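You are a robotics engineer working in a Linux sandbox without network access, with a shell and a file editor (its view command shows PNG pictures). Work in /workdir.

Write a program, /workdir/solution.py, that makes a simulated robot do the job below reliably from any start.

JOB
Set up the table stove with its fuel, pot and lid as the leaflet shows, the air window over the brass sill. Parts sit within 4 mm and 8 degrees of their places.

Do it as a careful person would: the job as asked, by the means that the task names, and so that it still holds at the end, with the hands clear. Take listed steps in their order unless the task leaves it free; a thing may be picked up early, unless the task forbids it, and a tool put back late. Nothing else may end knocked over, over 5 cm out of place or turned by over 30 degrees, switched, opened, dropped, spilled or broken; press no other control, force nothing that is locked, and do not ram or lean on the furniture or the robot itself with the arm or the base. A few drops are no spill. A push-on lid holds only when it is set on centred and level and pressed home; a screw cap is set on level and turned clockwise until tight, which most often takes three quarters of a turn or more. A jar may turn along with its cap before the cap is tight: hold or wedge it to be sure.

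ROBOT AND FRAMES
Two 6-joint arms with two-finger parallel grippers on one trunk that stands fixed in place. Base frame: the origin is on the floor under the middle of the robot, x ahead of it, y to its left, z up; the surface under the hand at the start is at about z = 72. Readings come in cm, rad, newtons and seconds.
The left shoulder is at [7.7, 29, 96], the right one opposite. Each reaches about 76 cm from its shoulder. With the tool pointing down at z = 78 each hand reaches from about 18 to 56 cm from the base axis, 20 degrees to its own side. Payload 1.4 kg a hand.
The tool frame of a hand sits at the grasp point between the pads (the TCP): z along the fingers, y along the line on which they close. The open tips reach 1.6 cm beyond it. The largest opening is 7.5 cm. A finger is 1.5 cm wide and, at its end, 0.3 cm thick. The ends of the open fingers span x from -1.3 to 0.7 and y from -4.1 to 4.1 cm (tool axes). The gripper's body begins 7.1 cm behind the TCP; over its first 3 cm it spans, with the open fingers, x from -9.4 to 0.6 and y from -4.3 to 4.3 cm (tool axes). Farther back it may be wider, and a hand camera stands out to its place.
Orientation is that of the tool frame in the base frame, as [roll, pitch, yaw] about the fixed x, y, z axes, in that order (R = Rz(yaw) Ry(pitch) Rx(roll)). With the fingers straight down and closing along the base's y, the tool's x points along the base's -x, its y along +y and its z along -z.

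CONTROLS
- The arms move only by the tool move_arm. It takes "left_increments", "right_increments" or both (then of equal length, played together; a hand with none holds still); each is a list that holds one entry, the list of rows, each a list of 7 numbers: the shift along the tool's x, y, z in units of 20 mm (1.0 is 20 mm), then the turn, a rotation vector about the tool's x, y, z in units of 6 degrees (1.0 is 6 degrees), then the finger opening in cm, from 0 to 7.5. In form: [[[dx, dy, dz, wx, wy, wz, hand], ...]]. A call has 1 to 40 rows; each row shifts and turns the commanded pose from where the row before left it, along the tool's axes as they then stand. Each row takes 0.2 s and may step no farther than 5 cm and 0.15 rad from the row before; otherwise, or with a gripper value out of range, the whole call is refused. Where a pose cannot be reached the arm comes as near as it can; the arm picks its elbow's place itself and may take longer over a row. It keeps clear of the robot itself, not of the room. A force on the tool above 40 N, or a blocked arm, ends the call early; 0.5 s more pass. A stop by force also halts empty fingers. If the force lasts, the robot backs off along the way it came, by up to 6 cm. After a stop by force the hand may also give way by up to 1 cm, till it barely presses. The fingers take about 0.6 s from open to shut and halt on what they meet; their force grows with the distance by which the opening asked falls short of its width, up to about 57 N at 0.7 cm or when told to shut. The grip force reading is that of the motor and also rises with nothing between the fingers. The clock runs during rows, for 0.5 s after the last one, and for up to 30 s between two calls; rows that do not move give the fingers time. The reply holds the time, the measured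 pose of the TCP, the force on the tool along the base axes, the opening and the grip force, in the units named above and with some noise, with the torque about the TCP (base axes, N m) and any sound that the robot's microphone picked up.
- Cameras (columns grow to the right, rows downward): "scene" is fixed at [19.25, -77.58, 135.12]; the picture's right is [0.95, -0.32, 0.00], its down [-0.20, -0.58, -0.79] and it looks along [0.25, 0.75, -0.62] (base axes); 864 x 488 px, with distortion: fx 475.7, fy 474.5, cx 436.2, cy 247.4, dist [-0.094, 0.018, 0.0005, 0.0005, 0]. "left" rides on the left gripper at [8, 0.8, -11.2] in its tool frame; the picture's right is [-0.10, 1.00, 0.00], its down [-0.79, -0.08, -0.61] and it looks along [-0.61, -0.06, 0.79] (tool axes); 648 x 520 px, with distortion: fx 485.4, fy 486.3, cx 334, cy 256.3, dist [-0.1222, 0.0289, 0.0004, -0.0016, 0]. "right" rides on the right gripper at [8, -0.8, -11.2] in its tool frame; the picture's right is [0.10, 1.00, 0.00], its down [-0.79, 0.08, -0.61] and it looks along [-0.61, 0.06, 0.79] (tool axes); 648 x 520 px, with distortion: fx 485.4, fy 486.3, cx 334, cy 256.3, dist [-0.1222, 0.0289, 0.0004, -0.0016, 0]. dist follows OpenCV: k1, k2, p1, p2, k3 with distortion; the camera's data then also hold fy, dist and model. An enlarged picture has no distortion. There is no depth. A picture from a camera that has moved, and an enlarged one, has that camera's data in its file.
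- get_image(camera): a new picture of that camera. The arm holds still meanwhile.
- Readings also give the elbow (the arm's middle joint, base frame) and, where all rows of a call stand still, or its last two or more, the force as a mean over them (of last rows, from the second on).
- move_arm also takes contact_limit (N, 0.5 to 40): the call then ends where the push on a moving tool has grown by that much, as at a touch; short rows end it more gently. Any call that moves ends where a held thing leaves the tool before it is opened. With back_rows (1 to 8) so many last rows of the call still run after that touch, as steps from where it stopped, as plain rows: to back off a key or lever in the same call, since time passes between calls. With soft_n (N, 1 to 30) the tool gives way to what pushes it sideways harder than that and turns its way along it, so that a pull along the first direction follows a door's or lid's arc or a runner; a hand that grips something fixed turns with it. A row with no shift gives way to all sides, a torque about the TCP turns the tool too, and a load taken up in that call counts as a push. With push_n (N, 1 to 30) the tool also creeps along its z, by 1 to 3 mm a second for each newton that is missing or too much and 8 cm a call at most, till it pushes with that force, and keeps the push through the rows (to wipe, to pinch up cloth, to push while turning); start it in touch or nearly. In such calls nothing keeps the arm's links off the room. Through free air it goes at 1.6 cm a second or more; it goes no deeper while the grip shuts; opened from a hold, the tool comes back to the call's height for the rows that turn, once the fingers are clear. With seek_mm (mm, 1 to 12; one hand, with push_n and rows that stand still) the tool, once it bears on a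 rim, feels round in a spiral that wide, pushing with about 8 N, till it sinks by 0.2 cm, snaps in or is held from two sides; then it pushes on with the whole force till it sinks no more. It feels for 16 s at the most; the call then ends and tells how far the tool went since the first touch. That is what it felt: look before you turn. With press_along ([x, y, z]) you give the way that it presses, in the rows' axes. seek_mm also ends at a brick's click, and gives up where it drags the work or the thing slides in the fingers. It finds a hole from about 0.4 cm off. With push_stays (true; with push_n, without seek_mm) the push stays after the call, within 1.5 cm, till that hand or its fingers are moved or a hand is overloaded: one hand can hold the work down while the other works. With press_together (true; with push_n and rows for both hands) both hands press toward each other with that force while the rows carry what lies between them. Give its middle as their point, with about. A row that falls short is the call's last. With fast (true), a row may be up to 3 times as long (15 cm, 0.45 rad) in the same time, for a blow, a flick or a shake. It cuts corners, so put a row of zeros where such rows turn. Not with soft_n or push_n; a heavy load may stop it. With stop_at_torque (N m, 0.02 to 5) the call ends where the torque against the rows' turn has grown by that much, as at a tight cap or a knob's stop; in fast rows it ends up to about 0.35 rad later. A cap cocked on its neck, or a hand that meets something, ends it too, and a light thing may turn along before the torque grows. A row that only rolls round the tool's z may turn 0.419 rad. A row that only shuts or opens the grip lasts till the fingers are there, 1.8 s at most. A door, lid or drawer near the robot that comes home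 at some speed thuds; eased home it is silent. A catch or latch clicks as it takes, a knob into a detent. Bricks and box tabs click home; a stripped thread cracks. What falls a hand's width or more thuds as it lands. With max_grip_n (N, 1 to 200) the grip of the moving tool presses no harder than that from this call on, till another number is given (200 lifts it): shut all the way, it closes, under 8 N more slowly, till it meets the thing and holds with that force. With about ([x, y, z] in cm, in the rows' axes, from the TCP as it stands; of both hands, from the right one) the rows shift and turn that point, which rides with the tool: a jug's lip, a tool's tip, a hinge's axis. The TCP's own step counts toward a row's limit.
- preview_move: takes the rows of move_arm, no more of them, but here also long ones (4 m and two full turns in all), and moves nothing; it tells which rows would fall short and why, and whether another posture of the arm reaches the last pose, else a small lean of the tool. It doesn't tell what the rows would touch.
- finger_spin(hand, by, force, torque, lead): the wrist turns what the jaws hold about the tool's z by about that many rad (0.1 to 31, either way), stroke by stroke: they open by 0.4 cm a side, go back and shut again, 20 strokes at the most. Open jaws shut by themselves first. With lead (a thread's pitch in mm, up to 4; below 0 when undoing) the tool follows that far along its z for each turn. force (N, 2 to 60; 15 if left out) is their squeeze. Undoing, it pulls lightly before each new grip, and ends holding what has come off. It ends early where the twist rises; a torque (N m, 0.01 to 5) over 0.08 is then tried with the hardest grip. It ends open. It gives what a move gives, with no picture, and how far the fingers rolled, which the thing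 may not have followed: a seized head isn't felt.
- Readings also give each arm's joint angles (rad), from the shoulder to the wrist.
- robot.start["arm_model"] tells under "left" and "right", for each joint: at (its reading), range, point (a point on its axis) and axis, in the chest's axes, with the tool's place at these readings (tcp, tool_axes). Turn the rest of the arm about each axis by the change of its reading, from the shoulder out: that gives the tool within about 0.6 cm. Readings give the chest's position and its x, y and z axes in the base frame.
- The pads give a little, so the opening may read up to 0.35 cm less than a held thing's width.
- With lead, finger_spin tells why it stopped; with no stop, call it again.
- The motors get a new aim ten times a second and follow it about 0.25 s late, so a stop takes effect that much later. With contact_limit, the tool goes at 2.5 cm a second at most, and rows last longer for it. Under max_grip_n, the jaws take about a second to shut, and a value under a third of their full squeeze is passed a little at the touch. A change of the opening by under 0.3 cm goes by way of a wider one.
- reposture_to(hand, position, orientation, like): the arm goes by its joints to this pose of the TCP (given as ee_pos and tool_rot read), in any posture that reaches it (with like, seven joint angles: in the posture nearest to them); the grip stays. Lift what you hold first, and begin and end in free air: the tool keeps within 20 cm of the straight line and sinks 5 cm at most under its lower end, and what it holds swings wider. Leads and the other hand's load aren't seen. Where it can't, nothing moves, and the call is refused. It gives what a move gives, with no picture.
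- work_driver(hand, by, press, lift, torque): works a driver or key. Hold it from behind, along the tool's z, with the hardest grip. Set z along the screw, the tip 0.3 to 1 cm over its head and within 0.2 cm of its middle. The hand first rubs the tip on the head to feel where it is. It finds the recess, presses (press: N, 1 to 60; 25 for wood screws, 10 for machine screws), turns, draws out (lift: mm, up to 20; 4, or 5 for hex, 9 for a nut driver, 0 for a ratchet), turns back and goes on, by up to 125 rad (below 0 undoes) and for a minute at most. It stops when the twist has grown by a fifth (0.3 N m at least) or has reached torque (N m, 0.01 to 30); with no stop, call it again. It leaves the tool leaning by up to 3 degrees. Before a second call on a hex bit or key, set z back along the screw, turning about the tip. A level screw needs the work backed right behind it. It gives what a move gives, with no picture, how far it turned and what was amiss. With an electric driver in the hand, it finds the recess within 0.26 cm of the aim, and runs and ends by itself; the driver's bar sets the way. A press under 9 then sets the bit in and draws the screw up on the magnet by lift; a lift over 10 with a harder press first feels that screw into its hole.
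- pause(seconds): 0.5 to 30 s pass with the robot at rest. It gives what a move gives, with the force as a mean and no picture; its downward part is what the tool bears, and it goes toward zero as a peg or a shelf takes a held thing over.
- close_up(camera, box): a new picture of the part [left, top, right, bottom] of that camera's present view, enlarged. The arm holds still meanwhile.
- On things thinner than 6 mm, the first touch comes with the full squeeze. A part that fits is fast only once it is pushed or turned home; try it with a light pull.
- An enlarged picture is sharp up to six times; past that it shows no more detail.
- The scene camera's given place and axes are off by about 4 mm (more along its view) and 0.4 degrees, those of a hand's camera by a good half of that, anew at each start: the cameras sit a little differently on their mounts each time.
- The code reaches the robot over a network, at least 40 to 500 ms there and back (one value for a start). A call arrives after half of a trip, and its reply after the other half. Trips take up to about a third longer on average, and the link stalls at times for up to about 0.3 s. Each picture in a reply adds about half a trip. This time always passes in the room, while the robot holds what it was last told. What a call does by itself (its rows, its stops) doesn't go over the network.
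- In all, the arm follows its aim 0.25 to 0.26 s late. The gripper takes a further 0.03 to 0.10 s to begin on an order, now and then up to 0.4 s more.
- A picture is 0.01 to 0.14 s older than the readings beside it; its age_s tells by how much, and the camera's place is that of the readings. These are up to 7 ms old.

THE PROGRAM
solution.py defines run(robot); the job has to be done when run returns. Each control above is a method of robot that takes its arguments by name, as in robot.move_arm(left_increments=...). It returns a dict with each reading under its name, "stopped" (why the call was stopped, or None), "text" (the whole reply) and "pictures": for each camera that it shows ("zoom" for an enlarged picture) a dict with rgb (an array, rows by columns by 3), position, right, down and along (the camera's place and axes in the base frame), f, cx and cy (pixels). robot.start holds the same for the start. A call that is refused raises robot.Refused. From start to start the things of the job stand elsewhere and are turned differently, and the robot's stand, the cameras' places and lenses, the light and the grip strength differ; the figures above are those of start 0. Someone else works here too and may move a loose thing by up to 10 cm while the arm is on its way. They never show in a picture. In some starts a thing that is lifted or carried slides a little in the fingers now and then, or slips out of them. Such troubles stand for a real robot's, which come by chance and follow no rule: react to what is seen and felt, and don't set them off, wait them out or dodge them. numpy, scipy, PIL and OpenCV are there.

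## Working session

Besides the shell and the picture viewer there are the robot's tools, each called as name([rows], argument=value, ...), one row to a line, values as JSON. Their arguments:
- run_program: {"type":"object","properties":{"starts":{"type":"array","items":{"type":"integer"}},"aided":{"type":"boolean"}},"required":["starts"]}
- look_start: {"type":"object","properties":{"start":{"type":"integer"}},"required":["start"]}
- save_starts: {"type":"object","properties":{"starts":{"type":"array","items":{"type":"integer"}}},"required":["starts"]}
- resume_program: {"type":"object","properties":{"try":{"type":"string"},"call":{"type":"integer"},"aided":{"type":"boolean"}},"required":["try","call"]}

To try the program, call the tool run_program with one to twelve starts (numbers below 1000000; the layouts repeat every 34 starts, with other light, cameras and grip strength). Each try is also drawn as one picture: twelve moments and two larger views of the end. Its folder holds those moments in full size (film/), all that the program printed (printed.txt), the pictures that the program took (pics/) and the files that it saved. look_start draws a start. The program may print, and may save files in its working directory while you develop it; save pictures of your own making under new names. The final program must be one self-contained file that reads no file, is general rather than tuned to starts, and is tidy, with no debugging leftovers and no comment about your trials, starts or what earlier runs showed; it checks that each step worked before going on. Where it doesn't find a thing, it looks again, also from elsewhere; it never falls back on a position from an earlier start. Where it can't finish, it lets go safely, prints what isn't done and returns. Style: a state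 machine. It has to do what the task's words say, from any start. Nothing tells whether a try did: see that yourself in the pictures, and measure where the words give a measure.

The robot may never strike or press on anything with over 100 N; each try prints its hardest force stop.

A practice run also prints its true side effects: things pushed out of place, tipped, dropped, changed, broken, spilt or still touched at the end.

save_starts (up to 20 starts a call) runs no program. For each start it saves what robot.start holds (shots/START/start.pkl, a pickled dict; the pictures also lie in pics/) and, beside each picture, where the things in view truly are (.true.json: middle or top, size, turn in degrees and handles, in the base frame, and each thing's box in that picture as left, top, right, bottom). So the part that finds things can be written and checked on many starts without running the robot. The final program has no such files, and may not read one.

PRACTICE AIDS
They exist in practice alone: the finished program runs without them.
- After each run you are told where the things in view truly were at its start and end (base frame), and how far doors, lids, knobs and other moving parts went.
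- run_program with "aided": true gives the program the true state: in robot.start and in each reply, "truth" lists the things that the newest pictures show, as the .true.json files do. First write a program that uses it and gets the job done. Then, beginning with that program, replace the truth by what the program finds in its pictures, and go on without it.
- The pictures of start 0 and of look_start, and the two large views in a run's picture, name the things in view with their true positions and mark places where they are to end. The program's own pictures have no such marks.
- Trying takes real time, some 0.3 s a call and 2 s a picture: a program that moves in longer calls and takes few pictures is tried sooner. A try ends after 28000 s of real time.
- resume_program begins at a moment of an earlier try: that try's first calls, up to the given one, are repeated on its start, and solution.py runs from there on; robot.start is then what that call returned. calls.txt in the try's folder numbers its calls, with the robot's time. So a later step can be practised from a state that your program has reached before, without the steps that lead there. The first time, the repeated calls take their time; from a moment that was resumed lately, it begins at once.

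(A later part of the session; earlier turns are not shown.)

```bash
cd /workdir; cat dev/src/e_parts.py dev/src/f_belief.py
```

```text
# --------------------------------------------------------------------------------------
# The parts. Each stands on z = 0; the base's sill and the stove's window look along -y
# --------------------------------------------------------------------------------------

TABLE = 72.0


def base_shape():
    frame = [(6.1, 1.6), (6.97, 1.6), (6.97, 2.25), (6.28, 2.25), (6.1, 2.05)]
    return Shape([block((-8.8, 8.8), (-8.8, 8.8), (0.1, 1.6), radius=0.2),
                  *(solid([(side * out, out, z) for out, z in frame for side in (-1, 1)], k) for k in range(4)),
                  block((-1.8, 1.8), (-6.07, -4.84), (1.6, 2.8), radius=0.08),
                  Lathe([(0, 1.6), (0.48, 1.6), (0.48, 4.25), (0.28, 4.7), (0, 4.7)], smooth=(2,))])


def stove_shape():
    solids = [block((-6, -2.03), (-6, -4.8), (0, 3.05)), block((2.03, 4.8), (-6, -4.8), (0, 3.05))]
    for k in range(4):
        solids.append(block((-6, 4.8), (-6, -4.8), (0 if k else 3.05, 7.4), k))
        for end, side in ((-6, -1), (4.8, 1)):
            merlon = [(end, 7.4), (end, 8.2), (side * 0.58, 8.2), (side * 0.42, 8.04), (side * 0.42, 7.4)]
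            solids.append(solid([(x, y, z) for x, z in merlon for y in (-6, -4.8)], k))
    return Shape(solids)


@dataclass
class Looks:
    """How to tell a thing in a picture. Colours are brightness, blueness and greenness against the table's."""
    colour: tuple
    tolerance: tuple
    patch: np.ndarray           # points that show this colour, however the thing is turned
    surround: np.ndarray        # points that do not
    yaws: tuple = (0,)          # turns to try, in degrees
    mark: tuple = None          # corners of a box round the edges that only its front has
    mark_points: int = 0        # so many of those edges' points have to be in view
    bands: tuple = ()           # rings round its side, of which the first is the bluer


@dataclass
class Hold:
    """How to grip a part."""
    spots: list                 # where the pads meet it: (x, y, heading of the tool, bank of the jaws)
    tip: float                  # height of the finger tips
    width: float
    force: float
    weight: float
    tilts: tuple = (-30, 45)    # degrees by which the fingers may lean


@dataclass
class Seat:
    """Where a part belongs on its support: the heights of its foot, and the turns at which it fits."""
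    support: str
    rest: float
    entry: float                # from here down, the support guides it
    yaws: tuple
    guide: float                # radius of the edge that has to go in
    leans: tuple = (0,)         # degrees about its x at which it may be set on, to sink level when let go


@dataclass
class Part:
    shape: Shape
    looks: Looks
    hold: Hold = None
    seat: Seat = None

    @property
    def depth(self):
        """How far the finger tips reach down past its top."""
        return self.shape.height - self.hold.tip


ANY_YAW, QUARTERS = tuple(range(0, 360, 15)), (0, 90, 180, 270)


def across(headings):
    return [(0, 0, heading * DEG, 0) for heading in headings]


def by_wall(radius, bearings, flare=0.0):
    return [(radius * np.cos(bearing * DEG), radius * np.sin(bearing * DEG), (bearing + side * 90) * DEG, side * flare)
            for bearing in bearings for side in (-1, 1)]


def rings(*circles):
    return np.vstack([ring(radius, height) for radius, height in circles])


def leaflet_face(ups, sideways):
    return np.array([(15 * up, y, 26.5 * up) for up in ups for y in sideways])


PARTS = {
    "base": Part(
        base_shape(),
        Looks((-0.24, 0.73, -0.08), (0.25, 0.16, 0.06), rings((3.5, 1.6), (7.9, 1.6)), ring(13, 0), (0, 30, 60),
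              ((-1.9, -6.2, 2.3), (1.9, -4.7, 2.9)), 14)),
    "pan": Part(
        Shape([Lathe([(0.55, 0), (4.4, 0), (4.4, 0.78), (4.15, 0.78), (4.15, 0.27), (1.3, 0.27), (1.3, 1.8),
                      (0.55, 1.8)])]),
        Looks((0.38, 0.47, -0.08), (0.4, 0.22, 0.05), rings((2.6, 0.4), (3.8, 0.5)), ring(5.5, 0.3)),
        Hold(across(ANY_YAW), 0.65, 2.6, 30, 1.3), Seat("base", 1.6, 4.7, ANY_YAW, 0.55)),
    "cup": Part(
        Shape([Lathe([(0, 0), (1.6, 0), (1.6, 1.76), (2.45, 1.76), (2.45, 3.1), (2.24, 3.1), (2.04, 2.9),
                      (2.04, 2.0), (0, 2.0)])]),
        Looks((-0.1, -0.25, 0.09), (0.45, 0.27, 0.06), rings((1, 2.6), (2, 2.8)), ring(4, 2)),
        Hold(across(ANY_YAW), 1.4, 4.9, 30, 1.3, (-100, 100)), Seat("pan", 1.8, 3.1, ANY_YAW, 0.55)),
    "tablet": Part(
        Shape([Lathe([(0, 0), (1.9, 0), (1.9, 1.3), (1.88, 2.3), (1.78, 2.4), (0, 2.4)], smooth=(3,))]),
        Looks((0.26, 1.1, 0.01), (0.3, 0.17, 0.08), rings((0.7, 2.3), (1.5, 2.2)), ring(3.2, 2),
              bands=(ring(1.92, 1.85, 32), ring(1.92, 0.55, 32))),
        Hold(across(ANY_YAW), 1.25, 3.8, 20, 0.4, (-180, 175)), Seat("cup", 2.0, 3.1, ANY_YAW, 1.9)),
    "stove": Part(
        stove_shape(),
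        Looks((0.07, 0.42, -0.01), (0.35, 0.18, 0.04), rings((5.5, 7.8), (5.5, 4)), ring(10.5, 4), (0, 30, 60),
              ((-2.2, -6.1, -0.1), (2.2, -4.7, 3.2)), 32),
        Hold(by_wall(5.4, QUARTERS), 5.3, 1.2, 200, 3.3, (-10, 55)), Seat("base", 1.6, 2.8, (0,), 6.0)),
    "trivet": Part(
        Shape([Lathe([(2.24, 0), (2.88, 0), (2.88, 1.6), (2.43, 1.6), (2.24, 1.4)]),
               *(block((2.6, 6.3), (-0.36, 0.36), (0, 1.6), k, 0.1) for k in range(4))]),
        Looks((-0.62, 0.62, -0.08), (0.27, 0.17, 0.06), ring(2.55, 1.1, 32), rings((0.5, 0.8), (5, 0.8)), (0, 30, 60)),
        Hold(across((45, 135, 225, 315)), 0.4, 5.76, 40, 1.9, (-15, 45)), Seat("stove", 7.4, 8.2, QUARTERS, 5.4)),
    "pot": Part(
        Shape([Lathe([(0, 0), (2.1, 0), (2.1, 0.6), (3.8, 0.6), (5.78, 1.27), (6.6, 2.68), (6.8, 5.7), (6.4, 5.7),
                      (6.25, 2.8), (5.5, 1.57), (3.8, 0.9), (0, 0.9)], smooth=(3, 4, 5, 8, 9, 10))]),
        Looks((-0.73, 0.69, -0.07), (0.3, 0.17, 0.06), rings((3, 4), (6, 4.5)), ring(8.5, 3.5)),
        Hold(by_wall(6.53, ANY_YAW, 3.5 * DEG), 3.4, 0.5, 200, 3.4, (-10, 45)), Seat("trivet", 1.0, 1.6, ANY_YAW, 2.1)),
    "lid": Part(
        Shape([Lathe([(0, 0), (6.2, 0), (6.2, 0.78), (7.1, 0.78), (7.1, 1.6), (0, 1.6)]),
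               block((-5.5, 5.5), (-0.7, 0.7), (1.6, 3.8), radius=0.08)]),
        Looks((-0.17, 0.32, -0.1), (0.22, 0.16, 0.04), rings((3, 1.6), (6.3, 1.5)), ring(8.5, 1),
              (0, 30, 60, 90, 120, 150)),
        Hold([(x, 0, heading, 0) for x in (0, -1.5, 1.5, -3, 3) for heading in (0, np.pi)], 2.0, 1.4, 200, 1.1, (-30, 75)),
        Seat("pot", 4.92, 5.7, (0, 180), 6.2, (0, -3, 3, -6, 6))),
    "leaflet": Part(
        Shape([solid([(x + thick, y, z) for x, z in ((0, 0), (15, 26.5)) for thick in (0, 0.3) for y in (-21, 21)])]),
        Looks((0.38, 0.65, -0.03), (0.3, 0.16, 0.06), leaflet_face((0.06, 0.25, 0.5, 0.9), (-19, -12, -4, 4, 12, 19)),
              np.vstack([leaflet_face((0.1, 0.3, 0.5), (-24, 24)), grid((-2.5,), range(-18, 19, 6), (0,))]),
              (-20, 0, 20))),
}
ORDER = [name for name, part in PARTS.items() if part.seat]


# --------------------------------------------------------------------------------------
# What is known of the poses of the parts, the cameras and the arms: one Kalman filter
# --------------------------------------------------------------------------------------

JOINT_ERROR = np.array([1.2, 1.0, 1.5, 2.5, 2.0, 1.5]) * DEG     # the same in every posture
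JOINT_DRIFT = np.array([0.25, 0.25, 0.3, 0.4, 0.35, 0.35]) * DEG  # changes with the posture
MODEL_ERROR = 0.025

ANYWHERE = spread(10, 0.02, 0.002, 0.5)
IN_HAND = spread(0.25, 0.2, 0.04, 0.04)
SET_DOWN = spread(0.2, 0.15, 0.025, 0.04)
SET_ASIDE = spread(0.4, 0.02, 0.002, 0.06)
PUSHED = spread(0.5, 0.001, 0.0001, 0.07)
FALLEN = spread(0.4, 0.4, 0.05, 0.05)
SLID = np.diag(np.array([0.5, 0.1, 0.5, 0.03, 0.12, 0.03]) ** 2)  # between the pads, in the tool's axes


@dataclass
class Estimate:
    """A pose, and how it changes with the filter's unknowns."""
    pose: np.ndarray
    slope: np.ndarray

    def __matmul__(self, other):
        return Estimate(self.pose @ other.pose, adjoint(inverse(other.pose)) @ self.slope + other.slope)

    def inverse(self):
        return Estimate(inverse(self.pose), -adjoint(self.pose) @ self.slope)


class Belief:
    """A tree of poses. A thing's parent is the room (None), a hand ("left", "right") or a part."""

    def __init__(self, arms, pictures):
        self.arms, self.links, self.parents = arms, {}, {}
        self.errors = {(side, kind): np.zeros(6) for side in arms for kind in ("fixed", "drift")}
        self.anchors = {side: arm.q for side, arm in arms.items()}
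        names = [*self.errors, *(camera + " camera" for camera in pictures), *PARTS]
        self.slots = {name: slice(6 * i, 6 * i + 6) for i, name in enumerate(names)}
        self.cov = np.zeros((6 * len(names), 6 * len(names)))
        self.attach("scene camera", None, camera_pose(pictures["scene"]), spread(0.45, 0.7, 0.008, 0.008))
        for side, arm in arms.items():
            mount = inverse(arm.kin.forward(arm.motors)) @ camera_pose(pictures[side])
            self.attach(side + " camera", side, mount, spread(0.25, 0.3, 0.005, 0.005))
            self.loosen((side, "fixed"), np.diag(JOINT_ERROR ** 2))
            self.loosen((side, "drift"), np.diag(JOINT_DRIFT ** 2))
        self.told = dict(self.links)

    def attach(self, name, parent, link, doubt):
        self.parents[name], self.links[name] = parent, link
        self.transform(name, np.zeros((6, 6)))
        self.loosen(name, doubt)

    def hand_over(self, name, parent, doubt):
        """Gives a part another parent without moving it."""
        self.attach(name, parent, inverse(self.pose(parent)) @ self.pose(name), doubt)

    def stand(self, name, height, doubt):
        """Has a part stand upright in the room, under where it is."""
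        frame = self.pose(name)
        self.attach(name, None, upright(*frame[:2, 3], height, yaw_of(frame)), doubt)

    def settle(self, name):
        """Has a part that is all but upright on the table stand exactly so."""
        if self.on_table(name):
            self.stand(name, TABLE, SET_ASIDE)

    def loosen(self, name, doubt):
        self.cov[self.slots[name], self.slots[name]] += doubt

    def transform(self, name, matrix):
        self.cov[self.slots[name]] = matrix @ self.cov[self.slots[name]]
        self.cov[:, self.slots[name]] = self.cov[:, self.slots[name]] @ matrix.T

    def turn_about_z(self, name, angle):
        self.links[name] = self.links[name] @ upright(0, 0, 0, angle)
        self.transform(name, adjoint(upright(0, 0, 0, -angle)))

    def memory(self, side, q):
        return np.exp(-length(q - self.anchors[side]) / 1.2)

    def offset(self, side, q):
        """True joint angles less their readings."""
        return self.errors[side, "fixed"] + self.errors[side, "drift"] * self.memory(side, q)[..., None]

    def true_angles(self, side):
        return self.arms[side].q + self.offset(side, self.arms[side].q)

    def readings(self, side, q):
        """The readings at which the joints truly stand at q."""
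        return q - self.offset(side, q - self.offset(side, q))

    def catch_up(self):
        """Forgets as much of the arms' drift as their moves have outdated."""
        for side, arm in self.arms.items():
            kept = 0.98 * self.memory(side, arm.q)
            self.errors[side, "drift"] *= kept
            self.transform((side, "drift"), kept * np.eye(6))
            self.loosen((side, "drift"), (1 - kept ** 2) * np.diag(JOINT_DRIFT ** 2))
            self.anchors[side] = arm.q

    def estimate(self, name):
        slope = np.zeros((6, len(self.cov)))
        if name is None:
            return Estimate(np.eye(4), slope)
        if name in self.arms:
            kin, q = self.arms[name].kin, self.true_angles(name)
            tool = kin.forward(q)
            for kind in ("fixed", "drift"):
                slope[:, self.slots[name, kind]] = np.kron(np.eye(2), tool[:3, :3].T) @ kin.jacobian(q)
            return Estimate(tool, slope)
        slope[:, self.slots[name]] = np.eye(6)
        return self.estimate(self.parents[name]) @ Estimate(self.links[name], slope)

    def pose(self, name):
        if name in self.arms:
            return self.arms[name].kin.forward(self.true_angles(name))
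        return np.eye(4) if name is None else self.pose(self.parents[name]) @ self.links[name]

    def doubt(self, estimate):
        return estimate.slope @ self.cov @ estimate.slope.T

    def viewpoint(self, camera, view):
        """The camera's estimate for one picture, which may be an enlarged part of its view."""
        name, told = camera + " camera", self.told[camera + " camera"]
        if camera in self.arms:
            told = self.arms[camera].kin.forward(self.arms[camera].motors) @ told
        return self.estimate(name) @ Estimate(inverse(told) @ view.told, np.zeros((6, len(self.cov))))

    def seen_from(self, camera, view, name):
        return self.viewpoint(camera, view).inverse() @ self.estimate(name)

    def update(self, camera, view, name, match, extent):
        """Takes in a match, allowing for a shape that is a little larger, smaller or askew."""
        eye = inverse(match.pose)[:3, 3]
        error = spread(1, 1, 2 / extent, 1 / extent)
        error[:3, :3] += np.outer(eye, eye) / extent ** 2
        damping = np.linalg.inv(np.eye(6) + match.weight @ error * MODEL_ERROR ** 2)
        weight, done = damping @ match.weight, np.zeros(len(self.cov))
        for _ in range(3):
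            seen = self.seen_from(camera, view, name)
            gain = self.cov @ seen.slope.T @ np.linalg.inv(np.eye(6) + weight @ self.doubt(seen))
            step = gain @ (damping @ match.pull + weight @ (difference(seen.pose, match.pose) + seen.slope @ done))
            for key in self.errors:
                self.errors[key] += (step - done)[self.slots[key]]
            for key in self.links:
                self.links[key] = self.links[key] @ nudge((step - done)[self.slots[key]])
            done = step
        self.cov -= gain @ weight @ seen.slope @ self.cov
        self.cov = (self.cov + self.cov.T) / 2

    def things(self):
        return {name: self.pose(name) for name in PARTS if name in self.links}

    def stack(self):
        """The base and what stands on it."""
        names = {"base"}
        for name in ORDER:
            names |= {name} if self.parents.get(name) in names else set()
        return names

    def on_table(self, name):
        """Whether the thing stands upright on the table itself."""
        link = self.links.get(name, np.eye(4))
        return self.parents.get(name) is None and lean_of(link) < 4 * DEG and abs(link[2, 3] - TABLE) < 0.6

    def held_by(self, side):
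        return next((name for name in PARTS if self.parents.get(name) == side), None)

    def body(self, side, q=None):
        """The balls of an arm and its hand, as they stand or at these angles."""
        arm, q = self.arms[side], self.true_angles(side) if q is None else q
        return np.vstack([link_balls(arm.kin, q), moved(arm.kin.forward(q), hand_balls(arm.width))])
```

```bash
cd /workdir; cat dev/src/g_eyes.py
```

```text
# --------------------------------------------------------------------------------------
# Looking: follow the known parts from picture to picture, and find the missing ones
# --------------------------------------------------------------------------------------

FAIR_SCORE, GOOD_SCORE = 0.35, 0.43
SHARP = 7  # pixels to a cm
COLOUR_AXES = np.array([[1 / 3, 1 / 3, 1 / 3], [-1, 0, 1], [-0.5, 1, -0.5]], np.float32).T
WOOD, WOOD_TOLERANCE = (0, 0.03, -0.01), (0.3, 0.1, 0.035)
TABLE_XS, TABLE_YS = np.arange(12, 78, 0.7), np.arange(-64, 58, 0.7)
VIEW_ERROR = spread(0.3, 0.3, 0.02, 0.02)
TUMBLES = {0: 1, 22: 6, 45: 9, 68: 12, 90: 14, 125: 10, 160: 4}  # leans (degrees), each tried in so many directions


def bell(colours, middle, tolerance):
    return np.exp(-0.5 * (((colours - np.float32(middle)) / np.float32(tolerance)) ** 2).sum(-1))


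def standpoint(view):
    return tuple(np.round(view.told[:3, 3] / 15))


class Blockers:
    """All that may stand between a camera and a part."""

    def __init__(self, belief, camera):
        self.solids = [(name, PARTS[name].shape, frame, 0.15) for name, frame in belief.things().items()]
        self.solids += [(None, shape, frame, 1.5) for shape, frame in TRUNK]
        for side, arm in belief.arms.items():
            grow = 0.15 if side == camera else 0.3
            for shape in (PALM, *finger_solids(arm.width)):
                self.solids.append((side, shape, belief.pose(side), grow))
        balls = np.vstack([belief.body(side) for side in belief.arms if side != camera])
        self.balls = balls[balls[:, 3] > 1.25]

    def hide(self, eye, points, but=()):
        hidden = passes_through(eye, points, self.balls[:, :3], self.balls[:, 3] + 0.5)
        for name, shape, frame, grow in self.solids:
            if name not in but:
                hidden |= shape.hides(apply(inverse(frame), eye), apply(inverse(frame), points), grow)
        return hidden


class Shot:
    """One picture, with what was believed when it was taken."""

    def __init__(self, belief, camera, picture):
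        self.belief, self.camera, self.view = belief, camera, View(picture)

    def frame(self):
        return self.belief.viewpoint(self.camera, self.view).pose

    def seen(self, name):
        return self.belief.seen_from(self.camera, self.view, name)

    def fit(self, name, box=None):
        frame, blockers = self.frame(), Blockers(self.belief, self.camera)
        return EdgeFit(self.view, PARTS[name].shape,
                       lambda spots: blockers.hide(frame[:3, 3], apply(frame, spots), but=[name]), box)

    def is_sharp(self, name):
        """Whether the picture has pixels enough for the thing's details."""
        return self.view.f / length(self.seen(name).pose[:3, 3]) > SHARP

    def accept(self, name, match):
        self.belief.update(self.camera, self.view, name, match, PARTS[name].shape.extent)

    @cached_property
    def clear(self):
        """Where the robot itself does not cover the table."""
        rows, columns = self.view.valid.shape
        pixels = grid(np.arange(3, columns, 6), np.arange(3, rows, 6), [0])[:, :2]
        frame, rays = self.frame(), np.c_[(pixels - self.view.centre) / self.view.f, np.ones(len(pixels))]
        hidden = Blockers(self.belief, self.camera).hide(frame[:3, 3], apply(frame, 200 * rays), but=PARTS)
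        hidden = cv2.dilate(hidden.reshape(-1, len(range(3, rows, 6))).T.astype(np.uint8), np.ones((3, 3)))
        return self.view.valid & (cv2.resize(hidden, (columns, rows), interpolation=cv2.INTER_NEAREST) == 0)

    @cached_property
    def colours(self):
        """The picture's colours against that of the table top."""
        at = self.view.indices(apply(inverse(self.frame()), grid(range(22, 62), range(-40, 34), [TABLE])))
        tones = self.view.tone[at][self.clear[at]]
        tones = tones[(tones[:, 0] > tones[:, 1]) & (tones[:, 0] > tones[:, 2] + 0.25)]
        return (self.view.tone - (np.median(tones, axis=0) if len(tones) > 20 else (5.15, 5.05, 4.7))) @ COLOUR_AXES

    def likeness(self, name, known=()):
        """How likely each pixel is to show this thing, and not the table or one of the known things."""
        own = bell(self.colours, PARTS[name].looks.colour, PARTS[name].looks.tolerance)
        rest = bell(self.colours, WOOD, WOOD_TOLERANCE) + 0.05
        for other in known:
            outline = self.view.project(apply(self.seen(other).pose, PARTS[other].shape.points)).astype(np.int32)
            inside = cv2.fillConvexPoly(np.zeros_like(own), cv2.convexHull(outline), 1)
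            rest += inside * (0.1 + 3 * bell(self.colours, PARTS[other].looks.colour, PARTS[other].looks.tolerance))
        return own / (own + rest)

    def vacant(self, name, places, known):
        """Whether the middle of the thing could be at these places, for all that stands around."""
        looks, free = PARTS[name].looks, np.ones(len(places), bool)
        middles, radius = places + looks.patch.mean(axis=0) * [1, 1, 0], length(looks.patch[:, :2]).min()
        for other in known:
            spots = apply(inverse(self.belief.pose(other)), middles + Z)
            free &= PARTS[other].shape.distance(spots) > min(radius, 3.0)
        return free

    def has_colour(self, name, relative):
        looks = PARTS[name].looks
        at = self.view.indices(apply(relative, looks.patch))
        colours = self.colours[at][self.clear[at]]
        return len(colours) > 5 and bell(np.median(colours, axis=0), looks.colour, looks.tolerance) > 0.15

    def candidates(self, likeness, places, patch, surround, allowed, least):
        """Those of a grid of places at which the patch is most alike and the surround least, best first."""
        into_camera, means = inverse(self.frame()), []
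        for points in (patch, surround):
            at = self.view.indices(apply(into_camera, places)[:, None] + points @ into_camera[:3, :3].T)
            count = self.clear[at].sum(1)
            means.append((likeness[at] * self.clear[at]).sum(1) / np.maximum(count, 0.6 * len(points)))
        response = (means[0] - 0.7 * means[1]) * allowed
        table = cv2.GaussianBlur(response.reshape(len(TABLE_XS), -1), (0, 0), 0.8)
        peaks = np.flatnonzero((table >= cv2.dilate(table, np.ones((9, 9)))) & (table > least))
        return places[peaks[np.argsort(-table.ravel()[peaks])]]

    def discover(self, name, known):
        """The best match for a thing that may stand anywhere on the table, and its pose there."""
        part, fit, best = PARTS[name], self.fit(name), (Match(None), None)
        eye, places = self.belief.viewpoint(self.camera, self.view), grid(TABLE_XS, TABLE_YS, [TABLE])
        places = self.candidates(self.likeness(name), places, part.looks.patch, part.looks.surround,
                                 self.vacant(name, places, known), 0.25)
        for place, yaw in itertools.product(places[:3], part.looks.yaws):
            guess = upright(*place, yaw * DEG)
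            seen = eye.inverse() @ Estimate(guess, 0 * eye.slope)
            sight = unit(inverse(seen.pose)[:3, 3])
            firmness = np.linalg.inv(self.belief.doubt(seen) + spread(10, 0.05, 0.003, 0.18))
            firmness[:3, :3] += (np.eye(3) - np.outer(sight, sight)) / (0.4 + 0.07 * part.shape.radius) ** 2
            match = fit.match(seen.pose, np.linalg.inv(firmness))
            if match.share > 0.5 and match.score > best[0].score and self.has_colour(name, match.pose):
                found = eye.pose @ match.pose
                best = match, upright(*found[:2, 3], TABLE, yaw_of(found))
        return best

    def discover_in_hand(self, name, doubt):
        """The best match for a held part that has slid down between the pads or swung about them."""
        side, link, fit = self.belief.parents[name], self.belief.links[name], self.fit(name)
        tool, down = self.seen(side).pose, -self.belief.pose(side)[2, :3] * [1, 0, 1]
        doubt = doubt + adjoint(inverse(link)) @ SLID @ adjoint(inverse(link)).T
        matches = [fit.match(tool @ nudge(np.r_[down * slide, Y * swing]) @ link, doubt)
                   for slide in np.arange(0.5, PARTS[name].depth + 0.5) for swing in (0, -0.27, 0.27)]
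        return max(matches, key=lambda match: match.score)

    def front_votes(self, name):
        """For each of a thing's four sides, whether this picture speaks for (1) or against (-1) its being the front."""
        looks, relative, votes = PARTS[name].looks, self.seen(name).pose, np.zeros(4)
        fit = self.fit(name, looks.mark)
        for quarter in range(4 if self.is_sharp(name) else 0):
            turned = relative @ upright(0, 0, 0, quarter * np.pi / 2)
            if len(fit.visible(turned)[0]) >= looks.mark_points:
                score = fit.refine(turned, turned, np.eye(6) * 1e6, (1.0,)).score
                votes[quarter] = int(score > 0.48) - int(score < 0.36)
        return votes


class Clue:
    """What one picture tells of a lost part, which may lie anyhow, also on other things."""

    def __init__(self, shot, name, known):
        self.part, self.eye, self.fit = PARTS[name], shot.frame(), shot.fit(name)
        self.view, self.likeness, self.blueness = shot.view, shot.likeness(name, known), shot.colours[..., 1]
        radius, places = self.part.shape.radius, grid(TABLE_XS, TABLE_YS, [TABLE])
        places[:, 2] += 0.6 * radius + np.max([PARTS[other].shape.roof(shot.belief.pose(other), places)
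                                               for other in known - {"leaflet"}] + [0 * places[:, 2]], axis=0)
        patch, surround = (radius * points @ self.eye[:3, :3].T
                           for points in (rings((0.25, 0), (0.5, 0), (0.7, 0)), ring(1.4, 0)))
        sharp = self.view.f / length(places - self.eye[:3, 3]) > SHARP
        self.places = shot.candidates(self.likeness, places, patch, surround, sharp, 0.1)[:5]

    def mean(self, layer, relative, points):
        """The mean of a layer of the picture at those of these points that are in view."""
        spots = apply(relative, points)
        spots = spots[self.view.shows(spots) & ~self.fit.hidden(spots)]
        return layer[self.view.indices(spots)].mean() if len(spots) else 0.1

    def match(self, frame, doubt):
        """The best match near a pose in the room. It scores less where it lacks the part's colours."""
        match, looks = self.fit.match(inverse(self.eye) @ frame, doubt), self.part.looks
        score = match.score - max(0.2 - self.mean(self.likeness, match.pose, looks.patch), 0)
        if looks.bands:
            facing = (unit(inverse(match.pose)[:3, 3]) * [1, 1, 0]) @ unit(looks.bands[0] * [1, 1, 0]).T > 0.25
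            upper, lower = (self.mean(self.blueness, match.pose, band[facing]) for band in looks.bands)
            score -= np.clip(lower - upper, 0, 0.2)
        return Match(self.eye @ match.pose, score, match.share * (match.weight is not None), match.weight)

    def depth_doubt(self, frame):
        sight = np.r_[unit(apply(inverse(frame), self.eye[:3, 3])), 0, 0, 0]
        return np.outer(sight, sight) * 2.3 ** 2

    def guesses(self):
        """At each likely place, the few different poses that match best."""
        shape, middle = self.part.shape, shift(self.part.shape.middle)
        doubt = adjoint(middle) @ spread(*[0.3 + 0.2 * shape.radius] * 2, 0.2, 0.2) @ adjoint(middle).T
        for place in self.places:
            frames = [pose(turn(axis * lean * DEG) @ turn(Z * yaw * DEG), place) @ inverse(middle)
                      for lean, count in TUMBLES.items() if lean <= max(90, self.part.hold.tilts[1])
                      for axis in ring(1, 0, count) for yaw in self.part.looks.yaws]
            matches, best = [self.match(frame, doubt + self.depth_doubt(frame)) for frame in frames], []
            for match in sorted(matches, key=lambda match: -match.score):
                is_new = all(match.pose[:3, 2] @ other[:3, 2] < np.cos(15 * DEG) for other in best)
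                best += [match.pose] if is_new and match.score > FAIR_SCORE and match.share > 0.3 else []
            yield from best[:3]


class Trail:
    """The clues to a lost part. What one of them suggests, the others have to bear out."""

    def __init__(self, belief, name):
        self.belief, self.name, self.clues, self.guesses = belief, name, [], []

    def add(self, shot, known):
        self.clues.append(Clue(shot, self.name, known))
        frames = [shot.discover(self.name, known)[1], *self.clues[-1].guesses()]
        self.guesses += [(frame, len(self.clues) - 1, []) for frame in frames if frame is not None]

    def weigh(self, frame, source, matches):
        """How much all the clues speak for a guess, and its pose as they show it together."""
        doubt = FALLEN + self.clues[source].depth_doubt(frame)
        matches += [clue.match(frame, doubt) for clue in self.clues[len(matches):]]
        scores, shares = np.array([(match.score, match.share) for match in matches]).T
        sights = unit(np.array([clue.eye[:3, 3] for clue in self.clues]) - frame[:3, 3])
        alike = sights @ sights.T > np.cos(15 * DEG)
        votes = shares * (scores - FAIR_SCORE - 0.04 * lean_of(frame) / np.pi) / np.maximum(alike @ shares, 1)
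        firmness, pull = np.linalg.inv(doubt), np.zeros(6)
        for match in itertools.compress(matches, votes > 0):
            weight = np.linalg.solve(np.eye(6) + match.weight @ VIEW_ERROR, match.weight) * match.share
            firmness, pull = firmness + weight, pull + weight @ difference(frame, match.pose)
        borne_out = votes[~alike[source]].sum() > 0.1
        return votes.sum() * borne_out, frame @ nudge(np.linalg.solve(firmness, pull)), source

    def could_rest(self, frame, known):
        """Whether the part would touch the table or another thing there, and pass through neither."""
        points = apply(frame, PARTS[self.name].shape.points)
        gaps = [PARTS[other].shape.distance(apply(inverse(self.belief.pose(other)), points)) for other in known]
        gaps = np.min([points[:, 2] - TABLE, *gaps], axis=0)
        return gaps.min() < 0.8 and (gaps < -0.5).mean() < 0.03

    def twins(self, frame):
        """The poses in which the part looks much as it does in this one."""
        part, middle = PARTS[self.name], shift(PARTS[self.name].shape.middle)
        if not part.looks.mark and not part.looks.bands:
            return [frame]
        return [frame @ middle @ pose(turn(X * flip) @ turn(Z * yaw * DEG)) @ inverse(middle)
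                for flip in (0, np.pi) for yaw in (QUARTERS if part.looks.mark else [0])]

    def verdict(self, known):
        """The part's pose, once there are clues enough to be sure of it."""
        results = sorted((self.weigh(*guess) for guess in self.guesses), key=lambda result: -result[0])
        for evidence, frame, source in results if len(self.clues) > 3 else []:
            if evidence > 0.3 and self.could_rest(frame, known):
                return max((self.weigh(twin, source, []) for twin in self.twins(frame)), key=lambda result: result[0])[1]
        return None


class Eyes:
    def __init__(self, robot, belief):
        self.robot, self.belief = robot, belief
        self.missing, self.witnesses, self.trails = set(PARTS), {name: set() for name in PARTS}, {}
        self.votes = {name: np.zeros(4) for name, part in PARTS.items() if part.looks.mark is not None}

    def knows(self, name, witnesses=1):
        """Whether the thing has been seen where it stands from so many places, and its front if it has one."""
        votes = self.votes.get(name, np.array([1, 0, 0, 0]))
        return (name not in self.missing and len(self.witnesses[name]) >= witnesses
                and votes[0] >= max(0, votes[1:].max() + 1))

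    def trace(self, names):
        """From now on, these parts are sought in any pose and in several pictures together."""
        self.missing.update(names)
        self.trails = {name: Trail(self.belief, name) for name in names}

    def calibrate(self, side, picture):
        """Learns from the fingers how the hand's camera sits on its mount."""
        shot = Shot(self.belief, side, picture)
        seen, fingers = shot.seen(side), finger_outline(self.belief.arms[side].width)
        fit = EdgeFit(shot.view, fingers, lambda spots: np.zeros(len(spots), bool))
        match = fit.match(seen.pose, self.belief.doubt(seen))
        if match.score > GOOD_SCORE:
            self.belief.update(side, shot.view, side, match, fingers.extent)

    def picture(self, camera, points=None):
        """A new picture, enlarged to these points if they fill little of the view."""
        lens = self.robot.start["pictures"][camera]
        size, middle = np.array(lens["rgb"].shape[1::-1]), np.array([lens["cx"], lens["cy"]])
        if points is not None:
            spots = apply(inverse(self.belief.pose(camera + " camera")), points)
            pixels = np.clip(spots[:, :2] / np.maximum(spots[:, 2:], 1) * lens["f"] + middle, 0, size)
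            half = size * max(1 / 12, ((np.ptp(pixels, axis=0) / 2 + 15) / size).max())
            if half[0] < 0.42 * size[0]:
                centre = np.clip((pixels.min(axis=0) + pixels.max(axis=0)) / 2, half, size - half)
                box = [int(edge) for edge in (*(centre - half), *(centre + half))]
                return self.robot.close_up(camera=camera, box=box)["pictures"]["zoom"]
        return self.robot.get_image(camera=camera)["pictures"][camera]

    def look(self, camera, focus=(), zoom=False):
        """Takes a picture and returns the things recognised in it; those in `focus` may have shifted."""
        things = self.belief.things()
        points = np.vstack([apply(things[name], PARTS[name].shape.points) for name in focus]) if zoom else None
        return self.study(camera, self.picture(camera, points), focus)

    def study(self, camera, picture, focus=()):
        self.belief.catch_up()
        shot = Shot(self.belief, camera, picture)
        names = sorted(self.belief.things(), key=lambda name: (name == "leaflet", -PARTS[name].shape.extent))
        names = [name for name in names if self.belief.parents[name] or name not in self.trails]
        seen = {name for name in names if self.track(shot, name, name in focus)}
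        seen |= self.find_missing(shot)
        self.follow_trails(shot)
        for name in seen:
            self.witnesses[name].add(standpoint(shot.view))
        for name in seen & set(self.votes):
            if self.belief.parents[name] is None and self.votes[name][0] < 3:
                self.votes[name] += shot.front_votes(name)
                quarter = self.votes[name].argmax()
                self.votes[name] = np.roll(self.votes[name], -quarter)
                self.belief.turn_about_z(name, quarter * np.pi / 2)
        return seen

    def track(self, shot, name, restless):
        """Whether the picture shows the thing about where it was. If it should and doesn't, the thing is missing."""
        parent = self.belief.parents[name]
        held = parent in self.belief.arms
        jolt = IN_HAND * 2 if held else SET_DOWN if parent else PUSHED if self.belief.on_table(name) else FALLEN
        seen, fit = shot.seen(name), shot.fit(name)
        doubt = self.belief.doubt(seen) + spread(0.03, 0.03, 0.004, 0.005)
        match = fit.match(seen.pose, doubt)
        if match.share < 0.2:
            return False
        if restless or match.score < GOOD_SCORE:
            wider = fit.match(seen.pose, doubt + jolt)
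            miss = difference(seen.pose, wider.pose)
            if wider.score > max(FAIR_SCORE + 0.03, match.score - 0.02) and miss @ np.linalg.solve(doubt, miss) > 25:
                self.belief.loosen(name, jolt)
                match = wider
        if held and match.score < GOOD_SCORE + 0.05:
            slid = shot.discover_in_hand(name, doubt)
            if slid.score > max(GOOD_SCORE, match.score + 0.08):
                self.belief.attach(name, parent, inverse(shot.seen(parent).pose) @ slid.pose, jolt)
                match = slid
        if match.score < (FAIR_SCORE if len(self.witnesses[name]) > 1 else GOOD_SCORE):
            if not held and (match.share > 0.6 if parent is None else match.share > 0.4 and shot.is_sharp(name)):
                self.missing.add(name)
            return False
        self.belief.loosen(name, jolt / 400)
        shot.accept(name, match)
        self.missing.discard(name)
        return True

    def find_missing(self, shot):
        found = set()
        known = set(self.belief.things()) - self.missing
        finds = {name: shot.discover(name, known) for name in self.missing - set(self.trails)}
        for name in sorted(finds, key=lambda name: -finds[name][0].score):
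            match, place = finds[name]
            if match.score < GOOD_SCORE or not shot.vacant(name, place[None, :3, 3], known | found)[0]:
                continue
            self.note_find(name, place, ANYWHERE, [])
            shot.accept(name, match)
            found.add(name)
        return found

    def follow_trails(self, shot):
        known = set(self.belief.things()) - self.missing
        for name in self.missing & set(self.trails):
            trail = self.trails[name]
            trail.add(shot, known)
            frame = trail.verdict(known)
            if frame is not None:
                self.note_find(name, frame, FALLEN, [clue.view for clue in trail.clues])
                self.belief.settle(name)
        self.trails = {name: trail for name, trail in self.trails.items() if name in self.missing}

    def note_find(self, name, frame, doubt, views):
        self.belief.attach(name, None, frame, doubt)
        self.missing.discard(name)
        self.witnesses[name] = {standpoint(view) for view in views}
        if name in self.votes:
            self.votes[name][:] = 0
```

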